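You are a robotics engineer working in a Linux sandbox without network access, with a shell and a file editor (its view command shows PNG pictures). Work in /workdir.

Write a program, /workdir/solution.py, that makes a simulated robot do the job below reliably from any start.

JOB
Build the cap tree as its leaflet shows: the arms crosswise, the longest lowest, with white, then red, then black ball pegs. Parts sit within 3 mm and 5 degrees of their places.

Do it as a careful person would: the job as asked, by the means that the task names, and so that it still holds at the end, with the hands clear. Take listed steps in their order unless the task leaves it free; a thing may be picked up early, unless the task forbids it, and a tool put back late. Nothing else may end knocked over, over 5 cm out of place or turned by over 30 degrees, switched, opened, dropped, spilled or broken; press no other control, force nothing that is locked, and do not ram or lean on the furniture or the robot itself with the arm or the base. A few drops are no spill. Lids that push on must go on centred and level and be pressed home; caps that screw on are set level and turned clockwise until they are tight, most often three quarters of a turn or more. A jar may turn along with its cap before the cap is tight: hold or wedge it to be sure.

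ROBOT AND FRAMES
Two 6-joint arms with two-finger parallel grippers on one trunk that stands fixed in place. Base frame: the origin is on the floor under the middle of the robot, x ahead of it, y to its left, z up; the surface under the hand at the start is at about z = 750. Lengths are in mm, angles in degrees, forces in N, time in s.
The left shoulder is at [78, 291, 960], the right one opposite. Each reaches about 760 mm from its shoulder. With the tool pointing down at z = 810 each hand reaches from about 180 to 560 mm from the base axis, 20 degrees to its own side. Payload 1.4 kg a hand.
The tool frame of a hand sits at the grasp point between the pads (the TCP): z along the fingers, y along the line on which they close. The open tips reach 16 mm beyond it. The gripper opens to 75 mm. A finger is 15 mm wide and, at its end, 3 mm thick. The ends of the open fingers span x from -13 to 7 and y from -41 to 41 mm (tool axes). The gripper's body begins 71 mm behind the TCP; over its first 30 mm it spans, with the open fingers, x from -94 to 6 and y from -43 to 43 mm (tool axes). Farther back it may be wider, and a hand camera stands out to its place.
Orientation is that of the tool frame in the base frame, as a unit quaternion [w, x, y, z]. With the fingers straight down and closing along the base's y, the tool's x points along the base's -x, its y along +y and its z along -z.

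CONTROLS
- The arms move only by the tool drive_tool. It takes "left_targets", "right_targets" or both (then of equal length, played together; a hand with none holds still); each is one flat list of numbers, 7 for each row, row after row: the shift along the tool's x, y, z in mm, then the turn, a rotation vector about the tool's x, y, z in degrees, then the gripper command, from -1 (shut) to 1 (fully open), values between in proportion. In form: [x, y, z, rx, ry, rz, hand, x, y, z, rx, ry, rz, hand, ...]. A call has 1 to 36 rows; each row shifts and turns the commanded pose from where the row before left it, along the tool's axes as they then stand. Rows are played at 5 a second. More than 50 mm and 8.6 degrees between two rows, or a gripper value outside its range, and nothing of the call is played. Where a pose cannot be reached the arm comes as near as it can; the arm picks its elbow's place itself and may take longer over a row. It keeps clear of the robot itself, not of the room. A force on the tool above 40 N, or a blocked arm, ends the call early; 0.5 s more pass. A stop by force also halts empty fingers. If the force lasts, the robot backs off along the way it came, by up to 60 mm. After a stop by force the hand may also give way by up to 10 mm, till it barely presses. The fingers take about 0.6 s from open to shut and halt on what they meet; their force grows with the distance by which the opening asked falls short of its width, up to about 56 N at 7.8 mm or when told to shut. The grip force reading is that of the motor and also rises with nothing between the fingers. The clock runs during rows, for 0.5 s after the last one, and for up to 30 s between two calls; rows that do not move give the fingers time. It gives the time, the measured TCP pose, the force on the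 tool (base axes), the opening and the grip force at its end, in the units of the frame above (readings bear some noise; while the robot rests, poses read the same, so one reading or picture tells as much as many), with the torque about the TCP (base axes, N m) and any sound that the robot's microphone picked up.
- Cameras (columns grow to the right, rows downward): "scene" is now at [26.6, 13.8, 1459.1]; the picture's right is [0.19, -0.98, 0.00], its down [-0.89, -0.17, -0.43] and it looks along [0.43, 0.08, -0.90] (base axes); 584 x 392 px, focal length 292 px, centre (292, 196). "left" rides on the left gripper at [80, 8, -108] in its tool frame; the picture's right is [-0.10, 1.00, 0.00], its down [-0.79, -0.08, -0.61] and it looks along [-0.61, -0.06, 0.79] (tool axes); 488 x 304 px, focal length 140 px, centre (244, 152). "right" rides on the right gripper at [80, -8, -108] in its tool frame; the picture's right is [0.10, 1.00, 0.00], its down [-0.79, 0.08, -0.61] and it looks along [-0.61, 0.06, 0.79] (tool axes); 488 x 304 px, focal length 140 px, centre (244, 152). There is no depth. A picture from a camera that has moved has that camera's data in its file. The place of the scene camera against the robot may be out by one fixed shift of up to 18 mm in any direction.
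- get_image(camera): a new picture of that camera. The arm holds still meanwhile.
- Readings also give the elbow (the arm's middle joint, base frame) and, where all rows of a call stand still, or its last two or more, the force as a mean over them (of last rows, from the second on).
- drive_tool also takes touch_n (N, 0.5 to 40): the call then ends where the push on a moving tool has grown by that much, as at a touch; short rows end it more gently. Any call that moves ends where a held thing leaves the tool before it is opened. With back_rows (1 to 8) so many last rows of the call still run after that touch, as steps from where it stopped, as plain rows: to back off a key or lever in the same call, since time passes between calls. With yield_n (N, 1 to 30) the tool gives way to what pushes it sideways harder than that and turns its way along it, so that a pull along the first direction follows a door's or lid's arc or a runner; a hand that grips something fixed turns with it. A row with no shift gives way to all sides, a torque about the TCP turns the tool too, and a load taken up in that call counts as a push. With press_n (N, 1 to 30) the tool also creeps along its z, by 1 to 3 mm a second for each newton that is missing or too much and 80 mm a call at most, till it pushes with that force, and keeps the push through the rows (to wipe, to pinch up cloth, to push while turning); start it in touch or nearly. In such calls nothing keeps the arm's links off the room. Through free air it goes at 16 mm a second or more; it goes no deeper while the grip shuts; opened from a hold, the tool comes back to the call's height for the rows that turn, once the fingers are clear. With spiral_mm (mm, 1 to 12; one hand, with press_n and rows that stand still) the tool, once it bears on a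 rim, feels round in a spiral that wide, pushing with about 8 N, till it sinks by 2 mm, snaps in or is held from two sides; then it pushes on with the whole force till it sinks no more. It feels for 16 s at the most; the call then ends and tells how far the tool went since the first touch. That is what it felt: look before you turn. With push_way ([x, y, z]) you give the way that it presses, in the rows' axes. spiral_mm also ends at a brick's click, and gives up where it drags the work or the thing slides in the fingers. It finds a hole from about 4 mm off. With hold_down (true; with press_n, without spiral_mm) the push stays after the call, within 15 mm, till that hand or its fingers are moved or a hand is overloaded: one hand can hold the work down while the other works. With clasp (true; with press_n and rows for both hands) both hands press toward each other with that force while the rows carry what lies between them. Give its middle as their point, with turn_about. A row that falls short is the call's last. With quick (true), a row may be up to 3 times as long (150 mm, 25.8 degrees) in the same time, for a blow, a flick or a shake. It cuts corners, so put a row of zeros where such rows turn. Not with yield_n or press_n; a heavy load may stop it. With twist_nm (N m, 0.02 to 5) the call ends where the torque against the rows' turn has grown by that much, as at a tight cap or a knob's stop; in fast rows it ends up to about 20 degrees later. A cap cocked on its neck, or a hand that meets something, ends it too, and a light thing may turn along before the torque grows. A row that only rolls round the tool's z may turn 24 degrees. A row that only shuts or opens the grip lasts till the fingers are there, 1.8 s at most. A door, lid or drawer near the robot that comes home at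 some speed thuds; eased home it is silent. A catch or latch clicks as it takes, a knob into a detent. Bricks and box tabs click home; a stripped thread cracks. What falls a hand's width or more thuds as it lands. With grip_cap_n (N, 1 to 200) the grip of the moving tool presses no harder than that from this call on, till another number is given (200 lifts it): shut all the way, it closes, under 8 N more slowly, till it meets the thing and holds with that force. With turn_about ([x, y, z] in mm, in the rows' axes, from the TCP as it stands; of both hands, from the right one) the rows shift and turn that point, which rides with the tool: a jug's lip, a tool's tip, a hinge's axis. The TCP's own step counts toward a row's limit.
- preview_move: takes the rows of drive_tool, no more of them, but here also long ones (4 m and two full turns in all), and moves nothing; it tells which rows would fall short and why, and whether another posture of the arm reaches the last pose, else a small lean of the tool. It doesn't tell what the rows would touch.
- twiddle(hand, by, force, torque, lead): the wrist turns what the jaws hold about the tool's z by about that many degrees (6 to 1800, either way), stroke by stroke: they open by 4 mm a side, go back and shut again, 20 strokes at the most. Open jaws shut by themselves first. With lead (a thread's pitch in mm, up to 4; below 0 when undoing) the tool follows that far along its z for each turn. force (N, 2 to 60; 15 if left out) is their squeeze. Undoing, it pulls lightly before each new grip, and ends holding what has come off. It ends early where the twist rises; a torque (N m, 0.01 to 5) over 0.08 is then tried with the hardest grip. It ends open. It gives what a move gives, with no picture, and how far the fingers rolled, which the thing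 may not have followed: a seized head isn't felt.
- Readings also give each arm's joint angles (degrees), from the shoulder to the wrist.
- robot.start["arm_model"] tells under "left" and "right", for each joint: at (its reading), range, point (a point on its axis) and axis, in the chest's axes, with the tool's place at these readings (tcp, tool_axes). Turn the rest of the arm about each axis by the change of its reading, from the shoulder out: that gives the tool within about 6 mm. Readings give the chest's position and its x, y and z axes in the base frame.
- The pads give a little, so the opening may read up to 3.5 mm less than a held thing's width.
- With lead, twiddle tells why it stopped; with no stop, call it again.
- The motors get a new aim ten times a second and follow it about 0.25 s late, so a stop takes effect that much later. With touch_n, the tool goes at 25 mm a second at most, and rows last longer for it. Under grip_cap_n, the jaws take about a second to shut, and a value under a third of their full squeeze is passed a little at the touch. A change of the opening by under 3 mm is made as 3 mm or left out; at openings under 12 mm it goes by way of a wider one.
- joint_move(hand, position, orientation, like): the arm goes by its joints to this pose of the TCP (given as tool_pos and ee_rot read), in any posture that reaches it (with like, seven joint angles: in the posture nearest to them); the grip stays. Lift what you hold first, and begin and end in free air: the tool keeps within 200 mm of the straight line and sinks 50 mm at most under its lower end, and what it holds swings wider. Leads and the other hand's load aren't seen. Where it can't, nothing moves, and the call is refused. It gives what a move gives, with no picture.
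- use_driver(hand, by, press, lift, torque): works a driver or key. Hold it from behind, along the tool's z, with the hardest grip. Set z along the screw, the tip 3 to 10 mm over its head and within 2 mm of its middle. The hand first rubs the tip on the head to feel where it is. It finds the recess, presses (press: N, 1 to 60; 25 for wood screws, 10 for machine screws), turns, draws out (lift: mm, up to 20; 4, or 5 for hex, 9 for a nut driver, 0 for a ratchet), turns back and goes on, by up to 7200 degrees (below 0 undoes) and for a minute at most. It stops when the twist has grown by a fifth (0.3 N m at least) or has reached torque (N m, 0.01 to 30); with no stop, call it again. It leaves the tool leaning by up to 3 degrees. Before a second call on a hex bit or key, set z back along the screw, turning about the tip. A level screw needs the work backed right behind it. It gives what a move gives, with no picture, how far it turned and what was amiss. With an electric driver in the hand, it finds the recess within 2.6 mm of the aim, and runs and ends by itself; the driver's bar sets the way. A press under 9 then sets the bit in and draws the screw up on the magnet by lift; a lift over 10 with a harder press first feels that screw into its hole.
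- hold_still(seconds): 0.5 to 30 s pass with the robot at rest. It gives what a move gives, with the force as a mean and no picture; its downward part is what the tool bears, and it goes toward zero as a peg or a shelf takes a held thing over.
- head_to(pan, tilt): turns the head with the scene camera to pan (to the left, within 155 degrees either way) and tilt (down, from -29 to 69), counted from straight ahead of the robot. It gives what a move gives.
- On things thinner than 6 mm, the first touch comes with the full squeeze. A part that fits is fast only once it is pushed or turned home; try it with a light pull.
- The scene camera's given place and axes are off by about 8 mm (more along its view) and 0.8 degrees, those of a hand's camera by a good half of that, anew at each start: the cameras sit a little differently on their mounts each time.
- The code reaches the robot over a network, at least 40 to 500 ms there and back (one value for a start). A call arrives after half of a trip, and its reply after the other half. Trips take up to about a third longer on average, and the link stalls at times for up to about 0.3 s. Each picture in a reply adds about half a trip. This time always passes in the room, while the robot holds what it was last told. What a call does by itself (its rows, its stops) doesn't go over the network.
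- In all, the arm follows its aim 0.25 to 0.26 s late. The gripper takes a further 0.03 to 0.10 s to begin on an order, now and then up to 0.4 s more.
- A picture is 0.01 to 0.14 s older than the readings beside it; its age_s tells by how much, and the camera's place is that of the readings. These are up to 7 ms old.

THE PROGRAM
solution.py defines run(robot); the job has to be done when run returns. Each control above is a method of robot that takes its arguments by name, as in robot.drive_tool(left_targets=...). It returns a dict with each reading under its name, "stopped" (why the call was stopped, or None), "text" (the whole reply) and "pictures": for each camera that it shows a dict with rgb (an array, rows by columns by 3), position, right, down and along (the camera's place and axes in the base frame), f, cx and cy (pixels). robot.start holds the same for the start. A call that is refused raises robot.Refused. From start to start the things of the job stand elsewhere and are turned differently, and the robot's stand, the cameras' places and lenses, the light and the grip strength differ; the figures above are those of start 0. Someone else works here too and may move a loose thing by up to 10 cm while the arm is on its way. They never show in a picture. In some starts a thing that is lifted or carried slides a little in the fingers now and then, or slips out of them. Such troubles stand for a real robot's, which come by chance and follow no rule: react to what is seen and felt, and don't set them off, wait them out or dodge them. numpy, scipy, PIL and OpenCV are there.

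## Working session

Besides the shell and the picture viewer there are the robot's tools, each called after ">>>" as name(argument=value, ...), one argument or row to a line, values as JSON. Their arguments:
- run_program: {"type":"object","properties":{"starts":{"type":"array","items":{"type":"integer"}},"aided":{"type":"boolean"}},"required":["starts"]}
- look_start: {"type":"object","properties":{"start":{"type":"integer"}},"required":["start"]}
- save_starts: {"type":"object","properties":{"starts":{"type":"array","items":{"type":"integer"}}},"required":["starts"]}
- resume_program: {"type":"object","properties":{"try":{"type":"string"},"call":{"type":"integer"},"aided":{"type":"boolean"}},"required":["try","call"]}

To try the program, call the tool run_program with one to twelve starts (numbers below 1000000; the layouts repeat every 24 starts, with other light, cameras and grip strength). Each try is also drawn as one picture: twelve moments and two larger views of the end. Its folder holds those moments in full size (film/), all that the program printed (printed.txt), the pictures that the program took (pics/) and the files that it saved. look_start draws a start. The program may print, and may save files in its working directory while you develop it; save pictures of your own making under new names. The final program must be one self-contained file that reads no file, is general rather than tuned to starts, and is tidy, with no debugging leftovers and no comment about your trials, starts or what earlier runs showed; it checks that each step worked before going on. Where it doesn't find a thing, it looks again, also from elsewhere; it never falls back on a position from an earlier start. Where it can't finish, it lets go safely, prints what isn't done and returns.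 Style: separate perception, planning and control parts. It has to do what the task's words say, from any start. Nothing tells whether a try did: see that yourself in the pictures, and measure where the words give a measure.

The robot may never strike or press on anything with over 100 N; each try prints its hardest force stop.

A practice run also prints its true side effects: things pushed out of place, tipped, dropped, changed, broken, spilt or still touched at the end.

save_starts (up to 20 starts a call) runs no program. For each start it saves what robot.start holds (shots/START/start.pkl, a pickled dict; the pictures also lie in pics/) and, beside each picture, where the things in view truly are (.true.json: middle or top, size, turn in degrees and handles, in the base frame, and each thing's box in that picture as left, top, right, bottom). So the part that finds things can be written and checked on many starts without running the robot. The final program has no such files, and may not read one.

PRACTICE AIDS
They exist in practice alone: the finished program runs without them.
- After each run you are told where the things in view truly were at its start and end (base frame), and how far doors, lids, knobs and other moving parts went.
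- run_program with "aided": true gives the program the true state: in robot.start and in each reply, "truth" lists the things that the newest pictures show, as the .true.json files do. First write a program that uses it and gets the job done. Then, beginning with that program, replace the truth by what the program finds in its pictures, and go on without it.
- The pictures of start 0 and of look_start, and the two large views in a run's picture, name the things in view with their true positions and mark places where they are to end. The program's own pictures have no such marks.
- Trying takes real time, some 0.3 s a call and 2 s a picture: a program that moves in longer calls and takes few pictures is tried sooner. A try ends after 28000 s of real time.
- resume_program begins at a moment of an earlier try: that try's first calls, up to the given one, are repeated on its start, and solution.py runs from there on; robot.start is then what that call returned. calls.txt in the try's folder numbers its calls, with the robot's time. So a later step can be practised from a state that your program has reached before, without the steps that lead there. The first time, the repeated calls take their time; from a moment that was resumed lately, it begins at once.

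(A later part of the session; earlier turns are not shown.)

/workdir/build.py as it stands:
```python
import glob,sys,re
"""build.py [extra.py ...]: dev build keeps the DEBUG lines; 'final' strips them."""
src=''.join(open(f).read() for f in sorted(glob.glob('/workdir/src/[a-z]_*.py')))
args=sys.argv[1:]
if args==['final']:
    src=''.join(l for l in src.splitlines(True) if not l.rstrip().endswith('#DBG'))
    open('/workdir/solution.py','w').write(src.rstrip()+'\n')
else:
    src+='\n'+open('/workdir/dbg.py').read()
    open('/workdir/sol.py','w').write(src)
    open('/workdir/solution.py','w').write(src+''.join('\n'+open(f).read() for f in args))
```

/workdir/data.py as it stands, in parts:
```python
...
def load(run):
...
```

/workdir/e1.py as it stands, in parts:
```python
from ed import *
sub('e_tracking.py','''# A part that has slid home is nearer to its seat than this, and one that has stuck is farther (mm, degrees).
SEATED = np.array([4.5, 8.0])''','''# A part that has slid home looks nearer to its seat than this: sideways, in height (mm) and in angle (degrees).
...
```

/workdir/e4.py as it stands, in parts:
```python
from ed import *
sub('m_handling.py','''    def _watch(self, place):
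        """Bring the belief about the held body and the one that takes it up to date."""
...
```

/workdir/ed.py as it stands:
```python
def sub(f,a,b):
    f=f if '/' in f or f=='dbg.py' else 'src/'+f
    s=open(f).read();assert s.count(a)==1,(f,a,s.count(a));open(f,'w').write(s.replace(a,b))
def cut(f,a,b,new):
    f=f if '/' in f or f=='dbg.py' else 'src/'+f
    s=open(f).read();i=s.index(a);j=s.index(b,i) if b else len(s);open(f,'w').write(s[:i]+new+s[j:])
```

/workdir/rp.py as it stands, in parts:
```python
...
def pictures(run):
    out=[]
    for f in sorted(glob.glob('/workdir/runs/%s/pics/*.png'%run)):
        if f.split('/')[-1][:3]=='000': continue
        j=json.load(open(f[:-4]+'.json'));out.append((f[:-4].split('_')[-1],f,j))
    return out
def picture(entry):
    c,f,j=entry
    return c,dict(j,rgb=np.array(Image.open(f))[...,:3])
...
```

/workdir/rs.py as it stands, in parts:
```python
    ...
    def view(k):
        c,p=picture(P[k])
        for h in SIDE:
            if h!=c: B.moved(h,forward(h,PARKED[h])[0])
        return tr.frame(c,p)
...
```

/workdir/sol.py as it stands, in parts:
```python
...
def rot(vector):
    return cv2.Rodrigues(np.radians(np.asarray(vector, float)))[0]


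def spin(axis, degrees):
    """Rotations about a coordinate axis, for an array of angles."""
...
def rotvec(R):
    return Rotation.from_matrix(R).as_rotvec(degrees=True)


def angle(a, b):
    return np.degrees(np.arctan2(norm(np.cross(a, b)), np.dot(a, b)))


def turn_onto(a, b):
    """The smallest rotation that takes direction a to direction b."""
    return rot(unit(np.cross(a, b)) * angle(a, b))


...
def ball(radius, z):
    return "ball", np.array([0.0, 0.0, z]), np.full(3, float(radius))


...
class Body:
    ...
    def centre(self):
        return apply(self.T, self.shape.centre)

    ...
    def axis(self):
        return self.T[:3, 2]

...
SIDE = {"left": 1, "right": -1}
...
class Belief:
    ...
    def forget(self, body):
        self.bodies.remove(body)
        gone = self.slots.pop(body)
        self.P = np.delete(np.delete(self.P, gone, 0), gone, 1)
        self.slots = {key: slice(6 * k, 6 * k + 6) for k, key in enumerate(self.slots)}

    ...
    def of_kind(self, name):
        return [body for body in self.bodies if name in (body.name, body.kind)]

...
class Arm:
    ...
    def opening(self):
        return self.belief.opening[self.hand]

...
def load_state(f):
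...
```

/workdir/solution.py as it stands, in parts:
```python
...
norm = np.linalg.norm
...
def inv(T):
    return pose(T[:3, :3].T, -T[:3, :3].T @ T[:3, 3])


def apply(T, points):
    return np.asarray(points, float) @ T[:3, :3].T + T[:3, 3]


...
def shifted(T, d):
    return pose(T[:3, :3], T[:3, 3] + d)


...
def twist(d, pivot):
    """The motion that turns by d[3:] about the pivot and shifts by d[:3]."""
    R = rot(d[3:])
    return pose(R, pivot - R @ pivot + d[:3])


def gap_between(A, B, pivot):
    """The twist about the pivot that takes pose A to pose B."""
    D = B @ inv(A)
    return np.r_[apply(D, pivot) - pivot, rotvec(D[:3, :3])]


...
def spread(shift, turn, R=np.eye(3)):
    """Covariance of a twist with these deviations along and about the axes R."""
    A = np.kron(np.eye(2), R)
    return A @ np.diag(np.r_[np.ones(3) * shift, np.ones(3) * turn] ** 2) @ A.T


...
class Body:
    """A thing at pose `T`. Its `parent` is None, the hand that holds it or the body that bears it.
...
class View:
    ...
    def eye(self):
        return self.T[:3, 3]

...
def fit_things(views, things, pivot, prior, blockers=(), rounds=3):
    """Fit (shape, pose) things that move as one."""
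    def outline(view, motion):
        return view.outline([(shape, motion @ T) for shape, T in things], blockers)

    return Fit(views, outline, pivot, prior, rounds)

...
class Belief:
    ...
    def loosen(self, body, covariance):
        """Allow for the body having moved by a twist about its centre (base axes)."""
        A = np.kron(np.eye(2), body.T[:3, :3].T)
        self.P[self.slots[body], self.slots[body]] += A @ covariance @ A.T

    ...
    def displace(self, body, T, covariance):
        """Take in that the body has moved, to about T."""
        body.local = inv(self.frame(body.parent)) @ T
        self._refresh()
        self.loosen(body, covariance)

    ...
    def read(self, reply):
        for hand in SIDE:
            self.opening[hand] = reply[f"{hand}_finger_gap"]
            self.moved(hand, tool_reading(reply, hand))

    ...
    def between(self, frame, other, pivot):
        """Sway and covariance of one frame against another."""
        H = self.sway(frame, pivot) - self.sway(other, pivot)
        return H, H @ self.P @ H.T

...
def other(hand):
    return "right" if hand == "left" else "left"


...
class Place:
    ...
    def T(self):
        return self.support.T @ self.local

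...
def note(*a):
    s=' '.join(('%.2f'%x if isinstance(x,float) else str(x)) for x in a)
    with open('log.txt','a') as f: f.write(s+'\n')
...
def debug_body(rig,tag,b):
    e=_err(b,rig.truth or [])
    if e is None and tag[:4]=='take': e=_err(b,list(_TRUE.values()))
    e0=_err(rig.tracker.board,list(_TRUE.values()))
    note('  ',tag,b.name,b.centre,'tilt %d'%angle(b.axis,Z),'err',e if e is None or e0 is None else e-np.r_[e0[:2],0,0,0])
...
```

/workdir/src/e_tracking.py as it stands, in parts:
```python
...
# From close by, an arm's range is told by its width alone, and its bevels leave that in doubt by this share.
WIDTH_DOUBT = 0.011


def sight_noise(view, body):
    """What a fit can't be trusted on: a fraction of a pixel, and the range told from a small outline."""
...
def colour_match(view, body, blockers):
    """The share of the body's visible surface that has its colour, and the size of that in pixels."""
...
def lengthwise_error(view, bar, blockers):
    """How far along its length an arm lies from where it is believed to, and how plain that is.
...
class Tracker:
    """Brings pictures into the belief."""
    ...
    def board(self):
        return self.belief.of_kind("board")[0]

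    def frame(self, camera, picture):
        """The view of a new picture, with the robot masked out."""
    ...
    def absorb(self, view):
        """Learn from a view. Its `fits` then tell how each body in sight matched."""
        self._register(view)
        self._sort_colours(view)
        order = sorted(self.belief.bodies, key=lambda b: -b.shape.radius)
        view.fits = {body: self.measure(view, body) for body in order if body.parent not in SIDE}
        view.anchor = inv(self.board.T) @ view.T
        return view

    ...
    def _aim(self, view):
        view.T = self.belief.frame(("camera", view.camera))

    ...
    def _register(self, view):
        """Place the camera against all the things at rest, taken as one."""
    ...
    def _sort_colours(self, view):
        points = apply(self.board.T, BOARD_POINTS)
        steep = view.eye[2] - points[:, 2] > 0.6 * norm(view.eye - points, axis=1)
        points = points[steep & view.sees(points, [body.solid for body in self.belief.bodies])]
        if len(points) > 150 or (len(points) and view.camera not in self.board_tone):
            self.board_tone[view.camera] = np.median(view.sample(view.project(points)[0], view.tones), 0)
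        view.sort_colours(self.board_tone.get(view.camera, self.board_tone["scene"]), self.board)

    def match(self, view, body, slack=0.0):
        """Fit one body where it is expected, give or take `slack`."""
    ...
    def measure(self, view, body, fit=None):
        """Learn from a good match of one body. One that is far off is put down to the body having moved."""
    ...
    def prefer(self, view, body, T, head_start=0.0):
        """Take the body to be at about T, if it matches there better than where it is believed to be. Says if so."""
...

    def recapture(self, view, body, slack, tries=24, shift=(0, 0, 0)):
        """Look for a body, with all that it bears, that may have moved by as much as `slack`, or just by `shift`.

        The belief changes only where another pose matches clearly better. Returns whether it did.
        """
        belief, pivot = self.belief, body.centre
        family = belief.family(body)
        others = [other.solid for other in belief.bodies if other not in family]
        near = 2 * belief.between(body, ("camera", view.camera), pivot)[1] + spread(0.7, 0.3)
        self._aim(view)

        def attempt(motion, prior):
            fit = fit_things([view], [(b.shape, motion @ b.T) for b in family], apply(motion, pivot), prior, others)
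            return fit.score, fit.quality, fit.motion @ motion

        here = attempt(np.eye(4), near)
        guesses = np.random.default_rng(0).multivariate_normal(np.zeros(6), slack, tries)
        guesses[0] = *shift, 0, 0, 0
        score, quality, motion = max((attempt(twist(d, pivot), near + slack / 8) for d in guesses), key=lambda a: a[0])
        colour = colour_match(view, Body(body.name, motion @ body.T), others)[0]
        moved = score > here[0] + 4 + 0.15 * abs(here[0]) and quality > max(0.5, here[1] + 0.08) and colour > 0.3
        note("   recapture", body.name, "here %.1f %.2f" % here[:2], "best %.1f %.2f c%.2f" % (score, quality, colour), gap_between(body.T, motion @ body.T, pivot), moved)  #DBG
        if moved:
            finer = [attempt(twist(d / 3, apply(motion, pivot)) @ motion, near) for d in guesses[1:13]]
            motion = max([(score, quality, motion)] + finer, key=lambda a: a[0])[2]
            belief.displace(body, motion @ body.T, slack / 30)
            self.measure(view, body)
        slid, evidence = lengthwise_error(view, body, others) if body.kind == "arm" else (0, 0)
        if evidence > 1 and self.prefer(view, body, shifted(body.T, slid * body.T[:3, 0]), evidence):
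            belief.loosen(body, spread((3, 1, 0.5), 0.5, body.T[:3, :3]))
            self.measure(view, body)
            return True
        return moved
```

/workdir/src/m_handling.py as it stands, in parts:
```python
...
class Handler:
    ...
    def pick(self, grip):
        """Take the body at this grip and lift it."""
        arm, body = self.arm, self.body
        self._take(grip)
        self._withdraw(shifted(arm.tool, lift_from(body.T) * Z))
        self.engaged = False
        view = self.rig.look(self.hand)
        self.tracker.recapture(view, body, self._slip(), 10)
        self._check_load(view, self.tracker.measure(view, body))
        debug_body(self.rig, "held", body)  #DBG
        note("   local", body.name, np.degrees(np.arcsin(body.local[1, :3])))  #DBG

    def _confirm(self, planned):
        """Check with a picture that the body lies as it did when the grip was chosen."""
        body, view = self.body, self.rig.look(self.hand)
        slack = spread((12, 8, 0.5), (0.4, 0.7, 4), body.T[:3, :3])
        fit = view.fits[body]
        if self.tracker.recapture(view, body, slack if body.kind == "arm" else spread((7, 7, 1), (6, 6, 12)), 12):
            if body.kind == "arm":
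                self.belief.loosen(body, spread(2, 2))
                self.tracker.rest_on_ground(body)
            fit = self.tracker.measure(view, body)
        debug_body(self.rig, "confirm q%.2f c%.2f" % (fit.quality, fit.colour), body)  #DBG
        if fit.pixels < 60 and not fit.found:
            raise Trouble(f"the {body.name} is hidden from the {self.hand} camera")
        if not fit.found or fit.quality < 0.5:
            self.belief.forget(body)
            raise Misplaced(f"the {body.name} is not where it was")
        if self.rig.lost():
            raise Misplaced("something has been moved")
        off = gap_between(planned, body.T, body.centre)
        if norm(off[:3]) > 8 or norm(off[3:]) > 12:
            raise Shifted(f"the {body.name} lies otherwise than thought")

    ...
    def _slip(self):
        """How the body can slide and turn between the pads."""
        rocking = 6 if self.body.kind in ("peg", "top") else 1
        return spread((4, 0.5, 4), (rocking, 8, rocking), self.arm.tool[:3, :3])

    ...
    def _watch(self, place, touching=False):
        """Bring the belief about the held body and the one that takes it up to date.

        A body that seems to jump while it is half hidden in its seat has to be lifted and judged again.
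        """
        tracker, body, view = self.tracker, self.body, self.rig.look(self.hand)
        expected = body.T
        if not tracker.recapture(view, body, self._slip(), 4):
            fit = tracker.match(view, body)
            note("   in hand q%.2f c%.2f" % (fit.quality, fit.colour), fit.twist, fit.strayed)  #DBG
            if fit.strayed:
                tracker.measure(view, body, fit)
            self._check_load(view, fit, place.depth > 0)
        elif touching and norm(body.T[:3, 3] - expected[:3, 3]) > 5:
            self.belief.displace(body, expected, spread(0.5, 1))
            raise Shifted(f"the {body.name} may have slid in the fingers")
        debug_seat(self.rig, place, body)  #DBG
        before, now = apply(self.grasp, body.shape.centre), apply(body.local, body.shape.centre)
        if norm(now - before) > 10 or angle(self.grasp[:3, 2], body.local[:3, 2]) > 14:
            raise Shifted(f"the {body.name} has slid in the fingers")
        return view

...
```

```bash
cd /workdir && export OMP_NUM_THREADS=1 && ls -la sw.pkl; cat > t_sw4.py <<'E'
from rp import *
R=pickle.load(open('sw.pkl','rb'));bad=0;n=0
f=lambda k:'%.1f q%.2f p%.0f s%.0f'%(k[0],k[1],np.degrees(np.arctan2(k[2][0],-k[2][2])),np.degrees(np.arcsin(k[2][1])))
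tops=[]
for (run,name,ns,err),L in R:
    # modal direction: best summed score
    cands=[k[2] for K in L for k in K[:4]]
    sc=lambda d,K:max([k[0] for k in K if angle(k[2],d)<9],default=-3)
    d=max(cands,key=lambda d:sum(sc(d,K) for K in L))
    for i,K in enumerate(L):
        n+=1;tops.append(K[0][0])
        if angle(K[0][2],d)>9 and K[0][0]>sc(d,K)+1.5:
            bad+=1;print(run,name,ns[i],err[-24:],'| modal %.1f p%.0f s%.0f'%(sc(d,K),np.degrees(np.arctan2(d[0],-d[2])),np.degrees(np.arcsin(d[1]))),'| best',f(K[0]))
print(bad,n,np.percentile(tops,[5,25,50,75]))
E
python3 t_sw4.py | tail -60
```

```text
-rw-r--r-- 1 agent agent 6391624 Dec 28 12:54 sw.pkl
029_start100 red peg 115 3.6  2.2  0.4  0.  -0.9] | modal 8.0 p75 s3 | best 10.7 q0.72 p-141 s-28
029_start100 black peg 217 7.3  0.7 -0.2 -0.   0.6] | modal 15.1 p-35 s14 | best 17.0 q0.90 p-55 s14
029_start101 black peg 166 0.3  0.6 -0.1  0.   0.7] | modal 12.5 p-36 s10 | best 15.1 q0.84 p-59 s12
029_start83 white peg 53 4.1 -0.6 -0.4 -0.   0.8] | modal 9.9 p-28 s1 | best 14.1 q0.78 p-39 s2
029_start84 red peg 20 3.4  0.3 -0.1 -0.   0.6] | modal 12.5 p-31 s1 | best 15.0 q0.84 p-42 s2
029_start96 red peg 121 1.4 -2.7  0.4 -0.   1. ] | modal 7.7 p7 s-2 | best 10.3 q0.70 p101 s-17
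029_start96 black peg 152 rr [6.  0.8 0.7 0.  0.4] | modal 8.3 p66 s-13 | best 10.7 q0.90 p78 s-25
029_start96 black peg 158 2.5  0.4  0.3  0.  -0.3] | modal 11.7 p-52 s17 | best 15.2 q0.87 p-64 s17
029_start97 white peg 55 3.  -1.8  0.8 -0.  -0.9] | modal 12.2 p-58 s14 | best 14.3 q0.80 p-39 s12
033_start102 red peg 107 1.9  0.2  0.1 -0.   0.7] | modal 15.3 p-47 s1 | best 17.3 q0.94 p-57 s2
033_start103 white peg 60 0.4 -1.2 -0.1  0.  -0.6] | modal 12.4 p-29 s2 | best 14.8 q0.76 p-65 s4
033_start112 white peg 50 0.9  0.7 -0.1 -0.   0.6] | modal 0.0 p-32 s-1 | best 1.7 q0.72 p-83 s-4
033_start112 black peg 126 0.6  0.3  0.6  0.   1.4] | modal 13.9 p-49 s1 | best 15.7 q0.89 p-59 s0
033_start114 red peg 13 3.6  2.4 -0.4  0.   0. ] | modal 10.1 p8 s15 | best 12.6 q0.86 p93 s-17
033_start114 white peg 38 6.4  0.6 -0.7  0.   0. ] | modal 10.7 p-29 s1 | best 12.7 q0.73 p-41 s1
033_start114 red peg 75 3.6 -1.1 -0.1 -0.   0.4] | modal 9.1 p-26 s12 | best 13.9 q0.75 p-66 s17
033_start127 white peg 40 1.8 -0.9  0.3 -0.   0.6] | modal 0.0 p-60 s6 | best 2.8 q0.61 p-74 s13
034_start103 black peg 111 1.4 -0.6  0.4 -0.  -0.4] | modal 14.0 p-45 s-10 | best 15.5 q0.80 p-62 s-9
034_start18 red peg 35 0.2  0.6 -0.  -0.   1.2] | modal 11.1 p-9 s-13 | best 14.0 q0.64 p-135 s-9
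034_start18 red peg 37 0.2  0.6 -0.  -0.   1.2] | modal 13.3 p-9 s-13 | best 14.9 q0.68 p-141 s-6
034_start18 red peg 93 0.9  0.8 -0.7 -0.   0.7] | modal 4.9 p-28 s12 | best 7.1 q0.66 p-155 s9
034_start18 black peg 156 0.9 -1.   0.   0.  -0.7] | modal 12.5 p-50 s11 | best 16.9 q0.90 p-40 s10
034_start49 black peg 132 1.1  0.9  0.7  0.   0.3] | modal 13.9 p-49 s-10 | best 16.4 q0.82 p-62 s-10
034_start52 red peg 119 2.2  0.6  1.3 -0.   1.3] | modal 7.4 p17 s-21 | best 9.2 q0.90 p112 s-36
24 388 [ 8.6 12.2 14.5 16. ]
```

```bash
cd /workdir && python3 - <<'E'
from ed import sub,cut
s=open('src/e_tracking.py').read()
i=s.index('    def recapture(self')
s=s[:i]+'''    def recapture(self, view, body, slack, tries=24, shift=(0, 0, 0)):
        """Look for a body, with all that it bears, that may have moved by as much as `slack`, or just by `shift`.

        The belief changes only where another pose matches clearly better. Returns whether it did.
        """
        guesses = np.random.default_rng(0).multivariate_normal(np.zeros(6), slack, tries)
        guesses[0] = *shift, 0, 0, 0
        moved = self._reconsider(view, body, guesses, slack)
        if body.kind != "arm":
            return moved
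        others = [other.solid for other in self.belief.bodies if other not in self.belief.family(body)]
        slid, evidence = lengthwise_error(view, body, others)
        if evidence > 1 and self.prefer(view, body, shifted(body.T, slid * body.T[:3, 0]), evidence):
            self.belief.loosen(body, spread((3, 1, 0.5), 0.5, body.T[:3, :3]))
            self.measure(view, body)
            return True
        return moved

    def find_stem(self, view, peg):
        """A peg's ball matches whichever way its stem points, so try a fan of ways. Returns whether one was better."""
        turns = STEM_FAN @ peg.T[:3, :2].T
        return self._reconsider(view, peg, np.c_[0 * turns, turns], spread(3, 13))

    def _reconsider(self, view, body, guesses, slack):
        """Fit a body from each of these twists, and move it to the best if that is clearly better."""
        belief, pivot = self.belief, body.centre
        family = belief.family(body)
        others = [other.solid for other in belief.bodies if other not in family]
        near = 2 * belief.between(body, ("camera", view.camera), pivot)[1] + spread(0.7, 0.3)
        self._aim(view)

        def attempt(motion, prior):
            fit = fit_things([view], [(b.shape, motion @ b.T) for b in family], apply(motion, pivot), prior, others)
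            return fit.score, fit.quality, fit.motion @ motion

        here = attempt(np.eye(4), near)
        score, quality, motion = max((attempt(twist(d, pivot), near + slack / 8) for d in guesses), key=lambda a: a[0])
        colour = colour_match(view, Body(body.name, motion @ body.T), others)[0]
        moved = score > here[0] + 4 + 0.15 * abs(here[0]) and quality > max(0.5, here[1] + 0.08) and colour > 0.3
        note("   recapture" + "-fan" * (len(guesses) == len(STEM_FAN)), body.name, "here %.1f %.2f" % here[:2], "best %.1f %.2f c%.2f" % (score, quality, colour), gap_between(body.T, motion @ body.T, pivot), moved)  #DBG
        if moved:
            nudges = np.random.default_rng(1).multivariate_normal(np.zeros(6), slack / 9, 10)
            finer = [attempt(twist(d, apply(motion, pivot)) @ motion, near) for d in nudges]
            motion = max([(score, quality, motion)] + finer, key=lambda a: a[0])[2]
            belief.displace(body, motion @ body.T, slack / 30)
            self.measure(view, body)
        return moved
'''
open('src/e_tracking.py','w').write(s)
sub('e_tracking.py','''WIDTH_DOUBT = 0.011
''','''WIDTH_DOUBT = 0.011
# Turns of a peg about its ball (degrees).
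STEM_FAN = np.array([turn for turn in product(range(-48, 49, 12), repeat=2) if norm(turn) < 52], float)
''')
sub('m_handling.py','''        self.tracker.recapture(view, body, self._slip(), 10)
''','''        self.tracker.recapture(view, body, self._slip(), 10)
        if body.kind == "peg":
            self.tracker.find_stem(view, body)
''')
sub('m_handling.py','''            fit = self.tracker.measure(view, body)
        debug_body(self.rig, "confirm''','''            fit = self.tracker.measure(view, body)
        if body.kind == "peg" and angle(body.axis, Z) > 20 and self.tracker.find_stem(view, body):
            fit = self.tracker.match(view, body)
        debug_body(self.rig, "confirm''')
sub('m_handling.py','''        expected = body.T
        if not tracker.recapture''','''        expected = body.T
        if body.kind == "peg" and not self.engaged:
            tracker.find_stem(view, body)
        if not tracker.recapture''')
E
python3 build.py && python3 lint.py solution.py x | head -5; tail -c 300 src/e_tracking.py; head -c 200 src/f_search.py; grep -n "engaged" src/*.py | cut -c1-140
```

```text
attr? room.min 1691
attr? room.argmax 2627
attr? (share * place).sum 671
unused ['NoClutter', '_LOG', '__init__', 'explain', 'load_state', 'run', 'true_bodies']
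long [1093, 1138, 1328, 2138, 2757, 2899, 2993, 2997, 3000, 3019, 3023, 3024, 3030, 3031, 3038, 3051, 3058, 3063, 3066, 3070, 3071, 3077, 3079, 3097, 3101, 3102, 3104, 3105]
)
            finer = [attempt(twist(d, apply(motion, pivot)) @ motion, near) for d in nudges]
            motion = max([(score, quality, motion)] + finer, key=lambda a: a[0])[2]
            belief.displace(body, motion @ body.T, slack / 30)
            self.measure(view, body)
        return moved

# =============================================================================
# Perception: finding things whose place is not known
# ===============================================================src/m_handling.py:25:        self.target, self.grasp, self.bed, self.engaged, self.failures = None, None, 0.0, False, 0
src/m_handling.py:46:            self.engaged = True
src/m_handling.py:92:        self.engaged = False
src/m_handling.py:157:        if body.kind == "peg" and not self.engaged:
src/m_handling.py:188:        self.engaged, self.bed = True, place.mouth[2]
src/m_handling.py:343:        if not self.engaged:
src/m_handling.py:352:        self.engaged = False
src/m_handling.py:366:        self.engaged = True
```

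>>> run_program(
  starts=[52,76,28,100],
  aided=true,
)

```text
start 52: the program ran to its end; ended at 909 s after 611 calls; force stops 0; side effects: none; picture: runs/035_start52/film.png
truly, at the start (base frame, mm): tree foot middle [386.0, 62.0, 819.0], turned 100.0 degrees; long arm middle [465.0, 280.0, 765.0], turned 0.0 degrees; ball peg middle [340.0, -95.0, 790.0], turned -90.0 degrees; ball peg middle [412.0, -170.0, 790.0], turned -90.0 degrees; trunk block middle [525.0, -11.0, 810.0], turned 124.0 degrees; medium arm middle [451.0, 372.0, 765.0], turned -166.0 degrees; ball peg middle [702.0, -107.0, 766.0], turned 71.0 degrees; ball peg middle [340.0, -170.0, 790.0], turned -90.0 degrees; trunk block middle [586.0, -172.0, 810.0], turned -96.0 degrees; short arm middle [465.0, 215.0, 765.0], turned 0.0 degrees; ball peg middle [575.0, -358.0, 766.0], turned 43.0 degrees; ball peg middle [360.0, -229.0, 788.0], turned -160.0 degrees; tree top middle [573.0, -280.0, 772.0], turned 69.0 degrees; cap tree board middle [465.0, 70.0, 761.0], turned -90.0 degrees; cap brush middle [554.0, -389.0, 766.0], turned -56.0 degrees; lint roller roll middle [572.0, -557.0, 776.0], turned to 0.0 degrees (shut 0.0, open 360.0)
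truly, at the end (base frame, mm): tree foot middle [385.0, 61.0, 819.0], turned 102.0 degrees; long arm middle [386.0, 61.0, 855.0], turned 12.0 degrees; ball peg middle [527.0, 91.0, 879.0], turned -85.0 degrees; ball peg middle [244.0, 32.0, 879.0], turned -32.0 degrees; trunk block middle [385.0, 61.0, 914.0], turned 101.0 degrees; medium arm middle [386.0, 61.0, 941.0], turned 100.0 degrees; ball peg middle [406.0, -52.0, 965.0], turned -33.0 degrees; ball peg middle [365.0, 173.0, 965.0], turned -90.0 degrees; trunk block middle [385.0, 61.0, 1000.0], turned -80.0 degrees; short arm middle [385.0, 61.0, 1027.0], turned 12.0 degrees; ball peg middle [303.0, 44.0, 1051.0], turned -14.0 degrees; ball peg middle [468.0, 79.0, 1051.0], turned -150.0 degrees; tree top middle [385.0, 61.0, 1072.0], turned -169.0 degrees; cap brush middle [552.0, -392.0, 766.0], turned -52.0 degrees; box lid middle [613.0, 558.0, 850.0], turned -88.0 degrees; lint roller roll middle [572.0, -557.0, 776.0], turned to 0.0 degrees (shut 0.0, open 360.0)
truly, parts that move: lint roller roll turns from 0 (shut) to 360 (open) degrees: 0 at the start, 0 to 0 on the way, 0 at the end
Misplaced: not found: black peg.
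Misplaced: not found: black peg.
The cap tree is built.
pics 168 t 1242

start 76: the program ran to its end; ended at 1284 s after 780 calls; force stops 0; side effects: none; picture: runs/035_start76/film.png
truly, at the start (base frame, mm): tree foot middle [386.0, 62.0, 819.0], turned 100.0 degrees; long arm middle [465.0, 280.0, 765.0], turned 0.0 degrees; ball peg middle [340.0, -95.0, 790.0], turned -90.0 degrees; ball peg middle [412.0, -170.0, 790.0], turned -90.0 degrees; trunk block middle [525.0, -11.0, 810.0], turned 124.0 degrees; medium arm middle [451.0, 372.0, 765.0], turned -166.0 degrees; ball peg middle [702.0, -107.0, 766.0], turned 71.0 degrees; ball peg middle [340.0, -170.0, 790.0], turned -90.0 degrees; trunk block middle [586.0, -172.0, 810.0], turned -96.0 degrees; short arm middle [465.0, 215.0, 765.0], turned 0.0 degrees; ball peg middle [575.0, -358.0, 766.0], turned 43.0 degrees; ball peg middle [360.0, -229.0, 788.0], turned -160.0 degrees; tree top middle [573.0, -280.0, 772.0], turned 70.0 degrees; cap tree board middle [465.0, 70.0, 761.0], turned -90.0 degrees; cap brush middle [554.0, -389.0, 766.0], turned -56.0 degrees
truly, at the end (base frame, mm): tree foot middle [386.0, 63.0, 819.0], turned 101.0 degrees; long arm middle [385.0, 62.0, 855.0], turned -78.0 degrees; ball peg middle [356.0, 204.0, 879.0], turned -44.0 degrees; ball peg middle [415.0, -79.0, 879.0], turned -55.0 degrees; trunk block middle [385.0, 63.0, 914.0], turned 102.0 degrees; medium arm middle [386.0, 63.0, 941.0], turned -167.0 degrees; ball peg middle [274.0, 37.0, 965.0], turned -111.0 degrees; ball peg middle [497.0, 88.0, 965.0], turned -45.0 degrees; trunk block middle [385.0, 63.0, 1000.0], turned -77.0 degrees; short arm middle [385.0, 63.0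, 1027.0], turned -78.0 degrees; ball peg middle [403.0, -20.0, 1051.0], turned 48.0 degrees; ball peg middle [368.0, 145.0, 1051.0], turned -138.0 degrees; tree top middle [385.0, 63.0, 1072.0], turned -168.0 degrees; cap brush middle [564.0, -416.0, 766.0], turned -54.0 degrees; lint roller roll middle [572.0, -557.0, 776.0], turned to 0.0 degrees (shut 0.0, open 360.0); box lid middle [613.0, 558.0, 850.0], turned -88.0 degrees
truly, parts that move: lint roller roll turns from 0 (shut) to 360 (open) degrees: 0 at the start, 0 to 0 on the way, 0 at the end
Misplaced: not found: black peg.
Shifted: the black peg lies otherwise than thought.
Shifted: the black peg lies otherwise than thought.
Trouble: the right hand met something.
Shifted: the black peg lies otherwise than thought.
Trouble: the right hand met something.
Trouble: the black peg does not go into its seat.
The cap tree is built.
pics 196 t 1856

start 28: the program ran to its end; ended at 1052 s after 645 calls; force stops 0; side effects: none; picture: runs/035_start28/film.png
truly, at the start (base frame, mm): tree foot middle [386.0, 62.0, 819.0], turned 100.0 degrees; long arm middle [465.0, 280.0, 765.0], turned 0.0 degrees; ball peg middle [340.0, -95.0, 790.0], turned -90.0 degrees; ball peg middle [412.0, -170.0, 790.0], turned -90.0 degrees; trunk block middle [525.0, -11.0, 810.0], turned 124.0 degrees; medium arm middle [451.0, 372.0, 765.0], turned -166.0 degrees; ball peg middle [702.0, -107.0, 766.0], turned 71.0 degrees; ball peg middle [340.0, -170.0, 790.0], turned -90.0 degrees; trunk block middle [586.0, -172.0, 810.0], turned -96.0 degrees; short arm middle [465.0, 215.0, 765.0], turned 0.0 degrees; ball peg middle [575.0, -358.0, 766.0], turned 43.0 degrees; ball peg middle [360.0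, -229.0, 788.0], turned -160.0 degrees; tree top middle [573.0, -280.0, 772.0], turned 69.0 degrees; cap tree board middle [465.0, 70.0, 761.0], turned -90.0 degrees; cap brush middle [554.0, -389.0, 766.0], turned -56.0 degrees
truly, at the end (base frame, mm): tree foot middle [386.0, 62.0, 819.0], turned 101.0 degrees; long arm middle [386.0, 62.0, 855.0], turned -79.0 degrees; ball peg middle [359.0, 203.0, 879.0], turned 165.0 degrees; ball peg middle [412.0, -79.0, 879.0], turned -4.0 degrees; trunk block middle [386.0, 62.0, 914.0], turned 100.0 degrees; medium arm middle [385.0, 62.0, 941.0], turned -171.0 degrees; ball peg middle [498.0, 80.0, 965.0], turned -61.0 degrees; ball peg middle [273.0, 44.0, 965.0], turned -135.0 degrees; trunk block middle [385.0, 62.0, 1000.0], turned -81.0 degrees; short arm middle [385.0, 62.0, 1027.0], turned -80.0 degrees; ball peg middle [371.0, 145.0, 1051.0], turned -7.0 degrees; ball peg middle [400.0, -21.0, 1051.0], turned -80.0 degrees; tree top middle [385.0, 62.0, 1072.0], turned -170.0 degrees; cap brush middle [552.0, -393.0, 766.0], turned -51.0 degrees; lint roller roll middle [572.0, -557.0, 776.0], turned to 0.0 degrees (shut 0.0, open 360.0); box lid middle [613.0, 558.0, 850.0], turned -88.0 degrees
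truly, parts that move: lint roller roll turns from 0 (shut) to 360 (open) degrees: 0 at the start, 0 to 0 on the way, 0 at the end
Shifted: the black peg lies otherwise than thought.
Misplaced: the black peg is not where it was.
The cap tree is built.
pics 169 t 1513

start 100: the program ran to its end; ended at 1007 s after 689 calls; force stops 0; side effects: none; picture: runs/035_start100/film.png
truly, at the start (base frame, mm): tree foot middle [386.0, 62.0, 819.0], turned 100.0 degrees; long arm middle [465.0, 280.0, 765.0], turned 0.0 degrees; ball peg middle [340.0, -95.0, 790.0], turned -90.0 degrees; ball peg middle [412.0, -170.0, 790.0], turned -90.0 degrees; trunk block middle [525.0, -11.0, 810.0], turned 124.0 degrees; medium arm middle [451.0, 372.0, 765.0], turned -166.0 degrees; ball peg middle [702.0, -107.0, 766.0], turned 71.0 degrees; ball peg middle [340.0, -170.0, 790.0], turned -90.0 degrees; trunk block middle [586.0, -172.0, 810.0], turned -96.0 degrees; short arm middle [465.0, 215.0, 765.0], turned 0.0 degrees; ball peg middle [575.0, -358.0, 766.0], turned 43.0 degrees; ball peg middle [360.0, -229.0, 788.0], turned -160.0 degrees; tree top middle [573.0, -280.0, 772.0], turned 70.0 degrees; cap tree board middle [465.0, 70.0, 761.0], turned -90.0 degrees; cap brush middle [554.0, -389.0, 766.0], turned -56.0 degrees
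truly, at the end (base frame, mm): tree foot middle [386.0, 62.0, 819.0], turned 101.0 degrees; long arm middle [386.0, 62.0, 855.0], turned -78.0 degrees; ball peg middle [357.0, 203.0, 879.0], turned 172.0 degrees; ball peg middle [415.0, -79.0, 879.0], turned -116.0 degrees; trunk block middle [386.0, 62.0, 914.0], turned 101.0 degrees; medium arm middle [386.0, 61.0, 941.0], turned -169.0 degrees; ball peg middle [275.0, 39.0, 965.0], turned -117.0 degrees; ball peg middle [498.0, 84.0, 965.0], turned -44.0 degrees; trunk block middle [387.0, 62.0, 1000.0], turned -78.0 degrees; short arm middle [386.0, 62.0, 1027.0], turned -78.0 degrees; ball peg middle [404.0, -20.0, 1051.0], turned 17.0 degrees; ball peg middle [369.0, 144.0, 1051.0], turned -166.0 degrees; tree top middle [386.0, 62.0, 1072.0], turned -168.0 degrees; cap brush middle [553.0, -392.0, 766.0], turned -51.0 degrees; lint roller roll middle [572.0, -557.0, 776.0], turned to 0.0 degrees (shut 0.0, open 360.0); box lid middle [613.0, 558.0, 850.0], turned -88.0 degrees
truly, parts that move: lint roller roll turns from 0 (shut) to 360 (open) degrees: 0 at the start, 0 to 0 on the way, 0 at the end
Misplaced: not found: black peg.
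Misplaced: not found: black peg.
Misplaced: not found: black peg.
The cap tree is built.
pics 190 t 1452
```

```bash
cd /workdir && for s in 52 76 28 100; do echo == $s; grep -nE "recapture-fan.*True" -A1 runs/035_start$s/log.txt | grep -v "^--" | cut -c1-165; echo misses $(grep -c MISS runs/035_start$s/log.txt); done; echo; grep -nE "^(MOVE|TROUBLE)|(confirm|held|take in).*black|ready black" runs/035_start76/log.txt | sed -n '/MOVE black/,$p' | cut -c1-165 | head -50
```

```text
== 52
1026:   recapture-fan black peg here 8.4 0.62 best 13.8 0.78 c0.80 [-0.1  0.2 -0.9  2.2  0.9 -6.2] True
1027-   confirm q0.79 c0.81 black peg [ 575.5 -346.2  767.1] tilt 74 err [ 0.2 -3.1 -1.9  0.   1.6]
misses 5
== 76
935:   recapture-fan black peg here 0.2 0.44 best 10.6 0.67 c0.67 [  0.2  -0.1  -0.7 -42.2  -4.2  -9.5] True
936-   confirm q0.66 c0.68 black peg [ 576.4 -341.8  767.3] tilt 32 err [  1.8  13.7  -8.4  -0.  -40.7]
1026:   recapture-fan black peg here 8.0 0.58 best 13.5 0.81 c0.86 [  0.2  -0.5  -0.5 -35.  -20.2 -23.9] True
1027-   confirm q0.82 c0.89 black peg [ 576.9 -343.4  767.7] tilt 51 err [  6.3   2.8  -5.6  -0.  -21.9]
1055:   recapture-fan black peg here 2.7 0.52 best 15.4 0.79 c0.83 [  0.    0.5  -0.6 -18.4  20.1 -24.9] True
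1056-   confirm q0.80 c0.82 black peg [ 576.9 -342.8  767.3] tilt 52 err [  0.4  -0.9  -5.7  -0.  -20.5]
misses 18
== 28
1030:   recapture-fan black peg here -4.7 0.39 best 8.9 0.58 c0.93 [-0.1 -1.8 -0.  37.2 12.5  0.9] True
1031-   confirm q0.57 c0.93 black peg [ 570.1 -362.7  768.6] tilt 106 err [-7.4 15.5  5.8  0.  33. ]
misses 10
== 100
misses 12

930:MOVE black peg [ 576.3 -341.7  768.9] right cost 7.6 direct griptilt 61 op 55 z [  5.  18. -98.] [ 85.  21. -49.]
936:   confirm q0.66 c0.68 black peg [ 576.4 -341.8  767.3] tilt 32 err [  1.8  13.7  -8.4  -0.  -40.7]
937:TROUBLE the black peg lies otherwise than thought
939:MOVE black peg [ 362.2 -221.8  799.9] left cost 0.7 direct griptilt 40 op 55 z [ 26. -60. -76.] [ 42. -48. -77.]
945:   confirm q0.87 c0.79 black peg [ 362.4 -222.4  799.8] tilt 0 err [-0.3 -0.9  0.3  0.   0.4]
951:   confirm q0.87 c0.75 black peg [ 362.4 -222.4  799.8] tilt 0 err [-0.3 -0.9  0.3  0.   0.4]
960:   held black peg [ 361.3 -223.1  822.3] tilt 1 err [-0.4 -0.2  0.8  0.   0.1]
987:   ready black peg off [-1.   0.6 16.1 -0.2  0.1  0. ] bt 0.2 true 0 relerr [ 0.1  0.2  0.5 -0.4  0.2]
1014:MOVE black peg [ 576.6 -342.8  768.4] right cost 1.9 direct griptilt 33 op 55 z [ 16.  -6. -98.] [ 29.  47. -84.]
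1021:   confirm q0.60 c0.71 black peg [ 576.6 -342.9  768.4] tilt 31 err [  0.8  13.3  -7.4  -0.  -41.5]
1027:   confirm q0.82 c0.89 black peg [ 576.9 -343.4  767.7] tilt 51 err [  6.3   2.8  -5.6  -0.  -21.9]
1028:TROUBLE the black peg lies otherwise than thought
1032:MOVE black peg [ 576.9 -343.4  767.7] right cost 5.8 stop [ 443.2 -275.   756.1] t73 griptilt 41 op 55 z [ 15.  -7. -99.] [ 45.  35. -82.]
1038:   confirm q0.79 c0.86 black peg [ 576.9 -343.4  767.4] tilt 50 err [  6.5   2.6  -5.9  -0.  -22.5]
1043:   confirm q0.77 c0.84 black peg [ 576.8 -343.5  767.2] tilt 50 err [  6.6   2.5  -6.2  -0.  -22.6]
1046:TROUBLE the right hand met something
1050:MOVE black peg [ 576.8 -343.5  767.2] right cost 6.5 direct griptilt 41 op 55 z [ 14.  -7. -99.] [ 46.  47. -75.]
1056:   confirm q0.80 c0.82 black peg [ 576.9 -342.8  767.3] tilt 52 err [  0.4  -0.9  -5.7  -0.  -20.5]
1057:TROUBLE the black peg lies otherwise than thought
1059:MOVE black peg [ 576.9 -342.8  767.3] right cost 2.8 direct griptilt 40 op 55 z [  5. -21. -98.] [ 48.  43. -77.]
1065:   confirm q0.70 c0.84 black peg [ 576.9 -342.9  767.5] tilt 54 err [  0.2  -1.1  -5.3  -0.  -18.9]
1070:   confirm q0.72 c0.79 black peg [ 576.8 -343.   767.7] tilt 54 err [  0.1  -1.2  -5.   -0.  -18.4]
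1073:TROUBLE the right hand met something
1077:MOVE black peg [ 576.8 -343.   767.7] right cost 5.5 direct griptilt 40 op 55 z [  7. -24. -97.] [ 57.  29. -77.]
1083:   confirm q0.69 c0.85 black peg [ 576.8 -343.   767.7] tilt 55 err [  0.1  -1.2  -4.8  -0.  -17.5]
1090:   confirm q0.67 c0.80 black peg [ 576.7 -342.9  767.9] tilt 55 err [ -0.   -1.1  -4.6  -0.  -17.3]
1099:   held black peg [ 576.5 -344.9  792.4] tilt 68 err [ 0.8 -3.4  1.2  0.  -4.2]
1124:   ready black peg off [-0.7 -0.5 15.2 -0.3 -0.1  0. ] bt 0.8 true 0 relerr [-0.8  0.1 -0.2 -0.1 -5. ]
1146:   ready black peg off [-1.  -0.2 15.7  0.  -0.   0. ] bt 0.6 true 0 relerr [ 0.2  0.4  0.3  0.2 -5. ]
1169:   ready black peg off [-2.9  0.1 17.4 -0.   0.1  0. ] bt 0.5 true 0 relerr [ 2.4 -1.3 -0.1 -0.3 -4.9]
1192:   ready black peg off [ 0.9 -0.3 16.8 -0.1 -0.1  0. ] bt 0.6 true 0 relerr [ 1.1  0.2 -0.9 -0.7 -5.1]
1214:   ready black peg off [-1.1  1.3 14.3 -0.   0.1  0. ] bt 0.6 true 0 relerr [ 1.7  1.2 -0.3  0.2 -4.9]
1237:   ready black peg off [-2.  -1.7 16.2 -0.2  0.2  0. ] bt 0.5 true 0 relerr [ 1.7 -0.7 -1.5 -0.7 -4.8]
1261:   ready black peg off [-0.8 -0.3 16.9  0.2  0.  -0. ] bt 0.5 true 0 relerr [ 2.3 -0.3 -0.   0.  -4.9]
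1283:   ready black peg off [-4.9 -0.5 16.2 -0.2  0.   0. ] bt 0.6 true 0 relerr [ 1.2 -0.2 -0.5 -0.5 -5. ]
1307:   ready black peg off [ 2.5  1.  16.4 -0.1  0.   0. ] bt 0.7 true 0 relerr [ 1.8  1.2 -1.4 -0.3 -5. ]
1330:   ready black peg off [-3.2 -1.7 15.5 -0.   0.2  0. ] bt 0.7 true 0 relerr [ 3.1  0.4 -1.5 -0.7 -4.8]
1351:   ready black peg off [ 0.7  2.5 16.4  0.2 -0.2 -0. ] bt 0.8 true 0 relerr [ 2.8 -0.5 -0.3 -0.6 -5.2]
1374:   ready black peg off [-2.9  2.6 14.8 -0.   0.2  0. ] bt 0.7 true 0 relerr [ 1.4  1.6 -1.4 -1.  -4.8]
1397:   ready black peg off [ 1.6 -2.6 15.4 -0.2 -0.   0. ] bt 0.8 true 0 relerr [ 1.8  0.6 -1.4 -0.6 -5. ]
1420:   ready black peg off [-0.7  3.2 16.  -0.1  0.   0. ] bt 0.7 true 0 relerr [ 2.6 -0.7 -1.  -1.2 -5. ]
1443:   ready black peg off [-0.7 -2.9 16.   0.1  0.1 -0. ] bt 0.7 true 0 relerr [ 1.9  0.4 -1.1 -0.9 -4.9]
1456:TROUBLE the black peg does not go into its seat
1458:MOVE black peg [ 410.5  -15.  1114.4] right cost 4.2 stop [ 443.5 -275.5  756.1] t73 griptilt 53 op 55 z [ 79.   4. -61.] [ 23.  26. -94.]
1484:MOVE black peg [ 420.3 -305.1  767.3] right cost 1.2 direct griptilt 40 op 55 z [ 33.  46. -83.] [ 33.  55. -77.]
1490:   confirm q0.81 c0.85 black peg [ 420.2 -304.4  766.2] tilt 74 err [ 0.5 -1.  -2.9  0.   1.4]
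1496:   confirm q0.81 c0.78 black peg [ 420.2 -304.2  765.5] tilt 75 err [ 0.6 -0.8 -3.4  0.   2.3]
1505:   held black peg [ 417.6 -303.1  790.1] tilt 74 err [ 0.  -0.8 -2.   0.   1.8]
1532:   ready black peg off [-0.2 -0.9 14.8 -0.5 -0.   0. ] bt 0.9 true 0 relerr [-0.5  0.7 -0.5 -0.5 -1.1]
1565:   confirm q0.67 c0.81 black peg [ 409.2  -11.2 1063.7] tilt 0 err [0.1 0.9 1.2 0.  0.3]
```

```bash
cd /workdir && export OMP_NUM_THREADS=1 && sed -n 1,14p src/f_search.py | cut -c1-160; grep -n "73" src/*.py | cut -c1-150; python3 - <<'E'
from ed import sub,cut
sub('e_tracking.py','''        turns = STEM_FAN @ peg.T[:3, :2].T
        return self._reconsider(view, peg, np.c_[0 * turns, turns], spread(3, 13))
''','''        if peg.parent in SIDE:
            turns, slack = STEM_FAN @ peg.T[:3, :2].T, spread(3, 13)
        else:
            axes = spin(2, np.arange(0, 360, 12)) @ rot([PEG_LIE, 0, 0]) @ Z
            turns, slack = np.array([rotvec(turn_onto(peg.axis, axis)) for axis in axes]), spread(3, (3, 3, 13))
        return self._reconsider(view, peg, np.c_[0 * turns, turns], slack)
''')
sub('e_tracking.py','''# Turns of a peg about its ball (degrees).
''','''# Degrees: the tilt of a peg that lies on its side, and turns of a held one about its ball.
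PEG_LIE = 73
''')
sub('e_tracking.py','''"-fan" * (len(guesses) == len(STEM_FAN))''','''"-fan" * (len(guesses) in (30, len(STEM_FAN)))''')
E
python3 build.py; cat > t_sw5.py <<'E'
from rp import *
import re,sol
sol.note=lambda *a:print(*[('%.2f'%x if isinstance(x,float) else x) for x in a])
for run in ('035_start76','035_start28','035_start52','035_start100','034_start52'):
    n=0;L=[]
    for l in open('runs/%s/log.txt'%run):
        m=re.match(r'look (\d+) ',l)
        if m: n=int(m.group(1))
        if re.match(r'\s+confirm.*black peg \[ *5[67]\d',l): L.append(n)
    for n in L[:3]:
        st=sorted(glob.glob('runs/%s/statet*.pkl'%run)+glob.glob('runs/%s/states*.pkl'%run),key=lambda f:__import__('os').path.getmtime(f))
        t=__import__('os').path.getmtime(glob.glob('runs/%s/o%03d_*'%(run,n))[0])
        for f in st:
            B,C,S,pl=load_state(f);P=[b for b in B.of_kind('black peg') if abs(b.centre[0]-572)<20 and b.centre[1]<-320]
            if P: break
        tr=Tracker(B);tr.finger_fits=dict.fromkeys(SIDE,9);tr.board_tone={'scene':np.zeros(3)}
        c,p=picture(pictures(run)[n]);B.opening[c]=55
        for b in B.bodies[::-1]:
            if b is not P[0] and b.kind!='board': B.forget(b)
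        v=tr.frame(c,p);tr._register(v);tr._sort_colours(v);B.loosen(P[0],spread(3,.1));tr.measure(v,P[0])
        h=lambda:'tilt %d head %d'%(angle(P[0].axis,Z),np.degrees(np.arctan2(P[0].axis[1],P[0].axis[0])))
        a=h();tr.find_stem(v,P[0]);print('   ->',run,n,a,'=>',h())
E
python3 t_sw5.py 2>&1 | cut -c1-160
```

```text
# =============================================================================
# Perception: finding things whose place is not known
# =============================================================================

TABLE_AREA = np.array([[100.0, -720], [860, 720]])
# For each kind: the radius of the blob that it makes, that blob's heights over the table, how far
# the part's middle may be from the blob (own axes), and the part's tilt when it lies.
BLOBS = {"foot": (75, (33,), (8, 8, 0), 0), "arm": (17, (15,), (110, 0, 0), 0),
         "block": (19, (17, 30, 45, 60), (0, 0, 22), 90), "top": (22, (24, 36, 50, 64), (0, 0, 16), 82),
         "peg": (18, (19, 30, 42, 54), (0, 0, 0), 73)}
# The clear box shows mainly by the caps in it; its middle is about this far from their nearest corner.
CLEAR_BOX = Shape(tray(326, 186, 30, 0, 40) + tray(346, 208, 33, 40, 90) + tray(371, 237, 36, 90, 110))
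BOX_MIDDLE = np.array([99.0, 60.0])
src/b_robot.py:9:JOINT_HIGH = np.array([173.0, 118, 175, 88, 178, 118])
src/f_search.py:11:         "peg": (18, (19, 30, 42, 54), (0, 0, 0), 73)}
   recapture-fan black peg here 6.8 0.61 best 15.0 0.79 c0.81 [ -0.1  -1.   -1.9 -86.4   3.8 -99.6] True
   -> 035_start76 126 tilt 73 head -117 => tilt 81 head 103
   recapture-fan black peg here 3.6 0.52 best 12.6 0.78 c0.87 [   0.3   -0.4   -0.6  -82.4   -2.2 -113.9] True
   -> 035_start76 136 tilt 82 head -98 => tilt 75 head 113
   recapture-fan black peg here 2.1 0.49 best 15.5 0.81 c0.90 [   0.4   -1.1   -1.  -123.4    8.4  -77.8] True
   -> 035_start76 137 tilt 76 head -106 => tilt 77 head 99
   recapture-fan black peg here 2.6 0.48 best 14.6 0.90 c0.92 [   0.5   -0.8   -0.3  -64.9  -18.9 -121.8] True
   -> 035_start28 133 tilt 87 head -78 => tilt 73 head 138
   recapture-fan black peg here 3.6 0.55 best 10.6 0.70 c0.84 [  -0.2   -0.7    1.2 -158.8  -21.2  -35.8] True
   -> 035_start28 134 tilt 84 head -83 => tilt 79 head 100
   recapture-fan black peg here 0.4 0.50 best 15.1 0.76 c0.00 [  -1.8   -0.2    2.6 -150.9  -27.3  -23.2] False
   -> 035_start28 142 tilt 84 head -81 => tilt 84 head -81
   recapture-fan black peg here 14.5 0.78 best 14.4 0.78 c0.00 [-0.  -0.  -0.   0.7  0.7  0.1] False
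   -> 035_start52 142 tilt 74 head 103 => tilt 74 head 103
   recapture-fan black peg here 15.8 0.74 best 16.2 0.72 c0.00 [-0.1  0.  -0.2 -0.7  0.   0.1] False
   -> 035_start52 143 tilt 73 head 102 => tilt 73 head 102
   recapture-fan black peg here 6.3 0.56 best 12.6 0.85 c0.82 [   0.3   -2.4   -2.  -143.5    3.8   28.1] True
   -> 034_start52 192 tilt 71 head -91 => tilt 74 head 88
   recapture-fan black peg here 1.3 0.48 best 14.0 0.84 c0.82 [   0.4   -0.2   -0.2 -151.4  -19.2  -30.4] True
   -> 034_start52 200 tilt 81 head -83 => tilt 75 head 99
   recapture-fan black peg here 6.4 0.64 best 15.4 0.90 c0.00 [  3.8  -2.7  -0.4 -32.5 -17.9 -91.2] False
   -> 034_start52 201 tilt 77 head -89 => tilt 77 head -89
```

```bash
cd /workdir && export OMP_NUM_THREADS=1 && python3 - <<'E'
from ed import sub,cut
sub('m_handling.py','''        if body.kind == "peg" and angle(body.axis, Z) > 20 and self.tracker.find_stem(view, body):
            fit = self.tracker.match(view, body)
''','')
sub('e_tracking.py','''        view.anchor = inv(self.board.T) @ view.T
''','''        for peg in self.belief.of_kind("peg"):
            fit, lying = view.fits.get(peg), peg.parent is None and angle(peg.axis, Z) > 20
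            if lying and fit.size > 8 and fit.quality < 0.75 and self.find_stem(view, peg):
                view.fits[peg] = self.match(view, peg)
        view.anchor = inv(self.board.T) @ view.T
''')
sub('f_search.py','''(0, 0, 0), 73)}''','''(0, 0, 0), PEG_LIE)}''')
E
python3 build.py && python3 lint.py solution.py x | head -4; cat src/k_rig.py | sed -n 1,68p
```

```text
attr? room.min 1700
attr? room.argmax 2634
attr? (share * place).sum 671
unused ['NoClutter', '_LOG', '__init__', 'explain', 'load_state', 'run', 'true_bodies']
# =============================================================================
# Control: the robot as a whole
# =============================================================================

class Rig:
    """The robot together with what is believed: it takes pictures and moves the hands through free room."""

    def __init__(self, robot):
        self.robot, self.belief, self.space = robot, Belief(robot.start), Space()
        self.tracker, self.misses = Tracker(self.belief), Counter()
        self.arms = {hand: Arm(robot, self.belief, hand) for hand in SIDE}

    def picture(self, camera):
        reply = self.robot.get_image(camera=camera)
        self.truth = truth_of(reply)  #DBG
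        return self.tracker.frame(camera, reply["pictures"][camera])

    def look(self, camera):
        """A new view, learned from. `misses` counts how often in a row a body in plain sight was not there."""
        view = self.tracker.absorb(self.picture(camera))
        for body, fit in view.fits.items():
            absent = fit.pixels > 120 and fit.colour < 0.15 and fit.quality < 0.5
            self.misses[body] = 0 if fit.found else self.misses[body] + absent
        debug_view(self, view)  #DBG
        return view

    def lost(self):
        return [body for body in self.belief.bodies if self.misses[body] >= 2 and body.kind != "board"]

    def held(self, hand):
        return next(iter(self.belief.riders(hand)), None)

    def planner(self, body, grips=None):
        return Planner(self.belief, self.space, self.belief.bodies, body, grips)

    def room(self, hand):
        belief, load = self.belief, self.held(hand)
        return Room(belief, self.space, [body for body in belief.bodies if body is not load], hand,
                    belief.opening[hand], load and (load.shape, load.local), belief.joints[other(hand)])

    def travel(self, hand, goal):
        """Go to these joint angles; the other hand makes way first."""
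        self.park(other(hand))
        self._go(hand, goal)

    def park(self, hand):
        if np.abs(self.belief.joints[hand] - PARKED[hand]).max() > 4:
            self._go(hand, PARKED[hand])

    def _go(self, hand, goal):
        start = self.belief.joints[hand]
        path = self.room(hand).route(start, goal) if self.belief.bodies else np.linspace(start, goal, 20)
        if path is None:
            raise Trouble(f"no free way for the {hand} arm")
        self.arms[hand].follow(path, 26.0 if self.held(hand) else 38.0)

    def view_of(self, point, distance, slope, avoid=(), hands=None):
        """A view of the point from a hand's camera, not from near the `avoid` views; None if there is none."""
        for hand in hands or sorted(SIDE, key=lambda hand: norm(point - SHOULDER[hand])):
            self.park(other(hand))
            room, start = self.room(hand), self.belief.joints[hand]
            for goal in room.vantage(point, distance, slope, start, [view.eye for view in avoid])[:4]:
                path = room.route(start, goal)
                if path is not None:
                    self.arms[hand].follow(path, 38.0)
                    return self.look(hand)
        return None
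```

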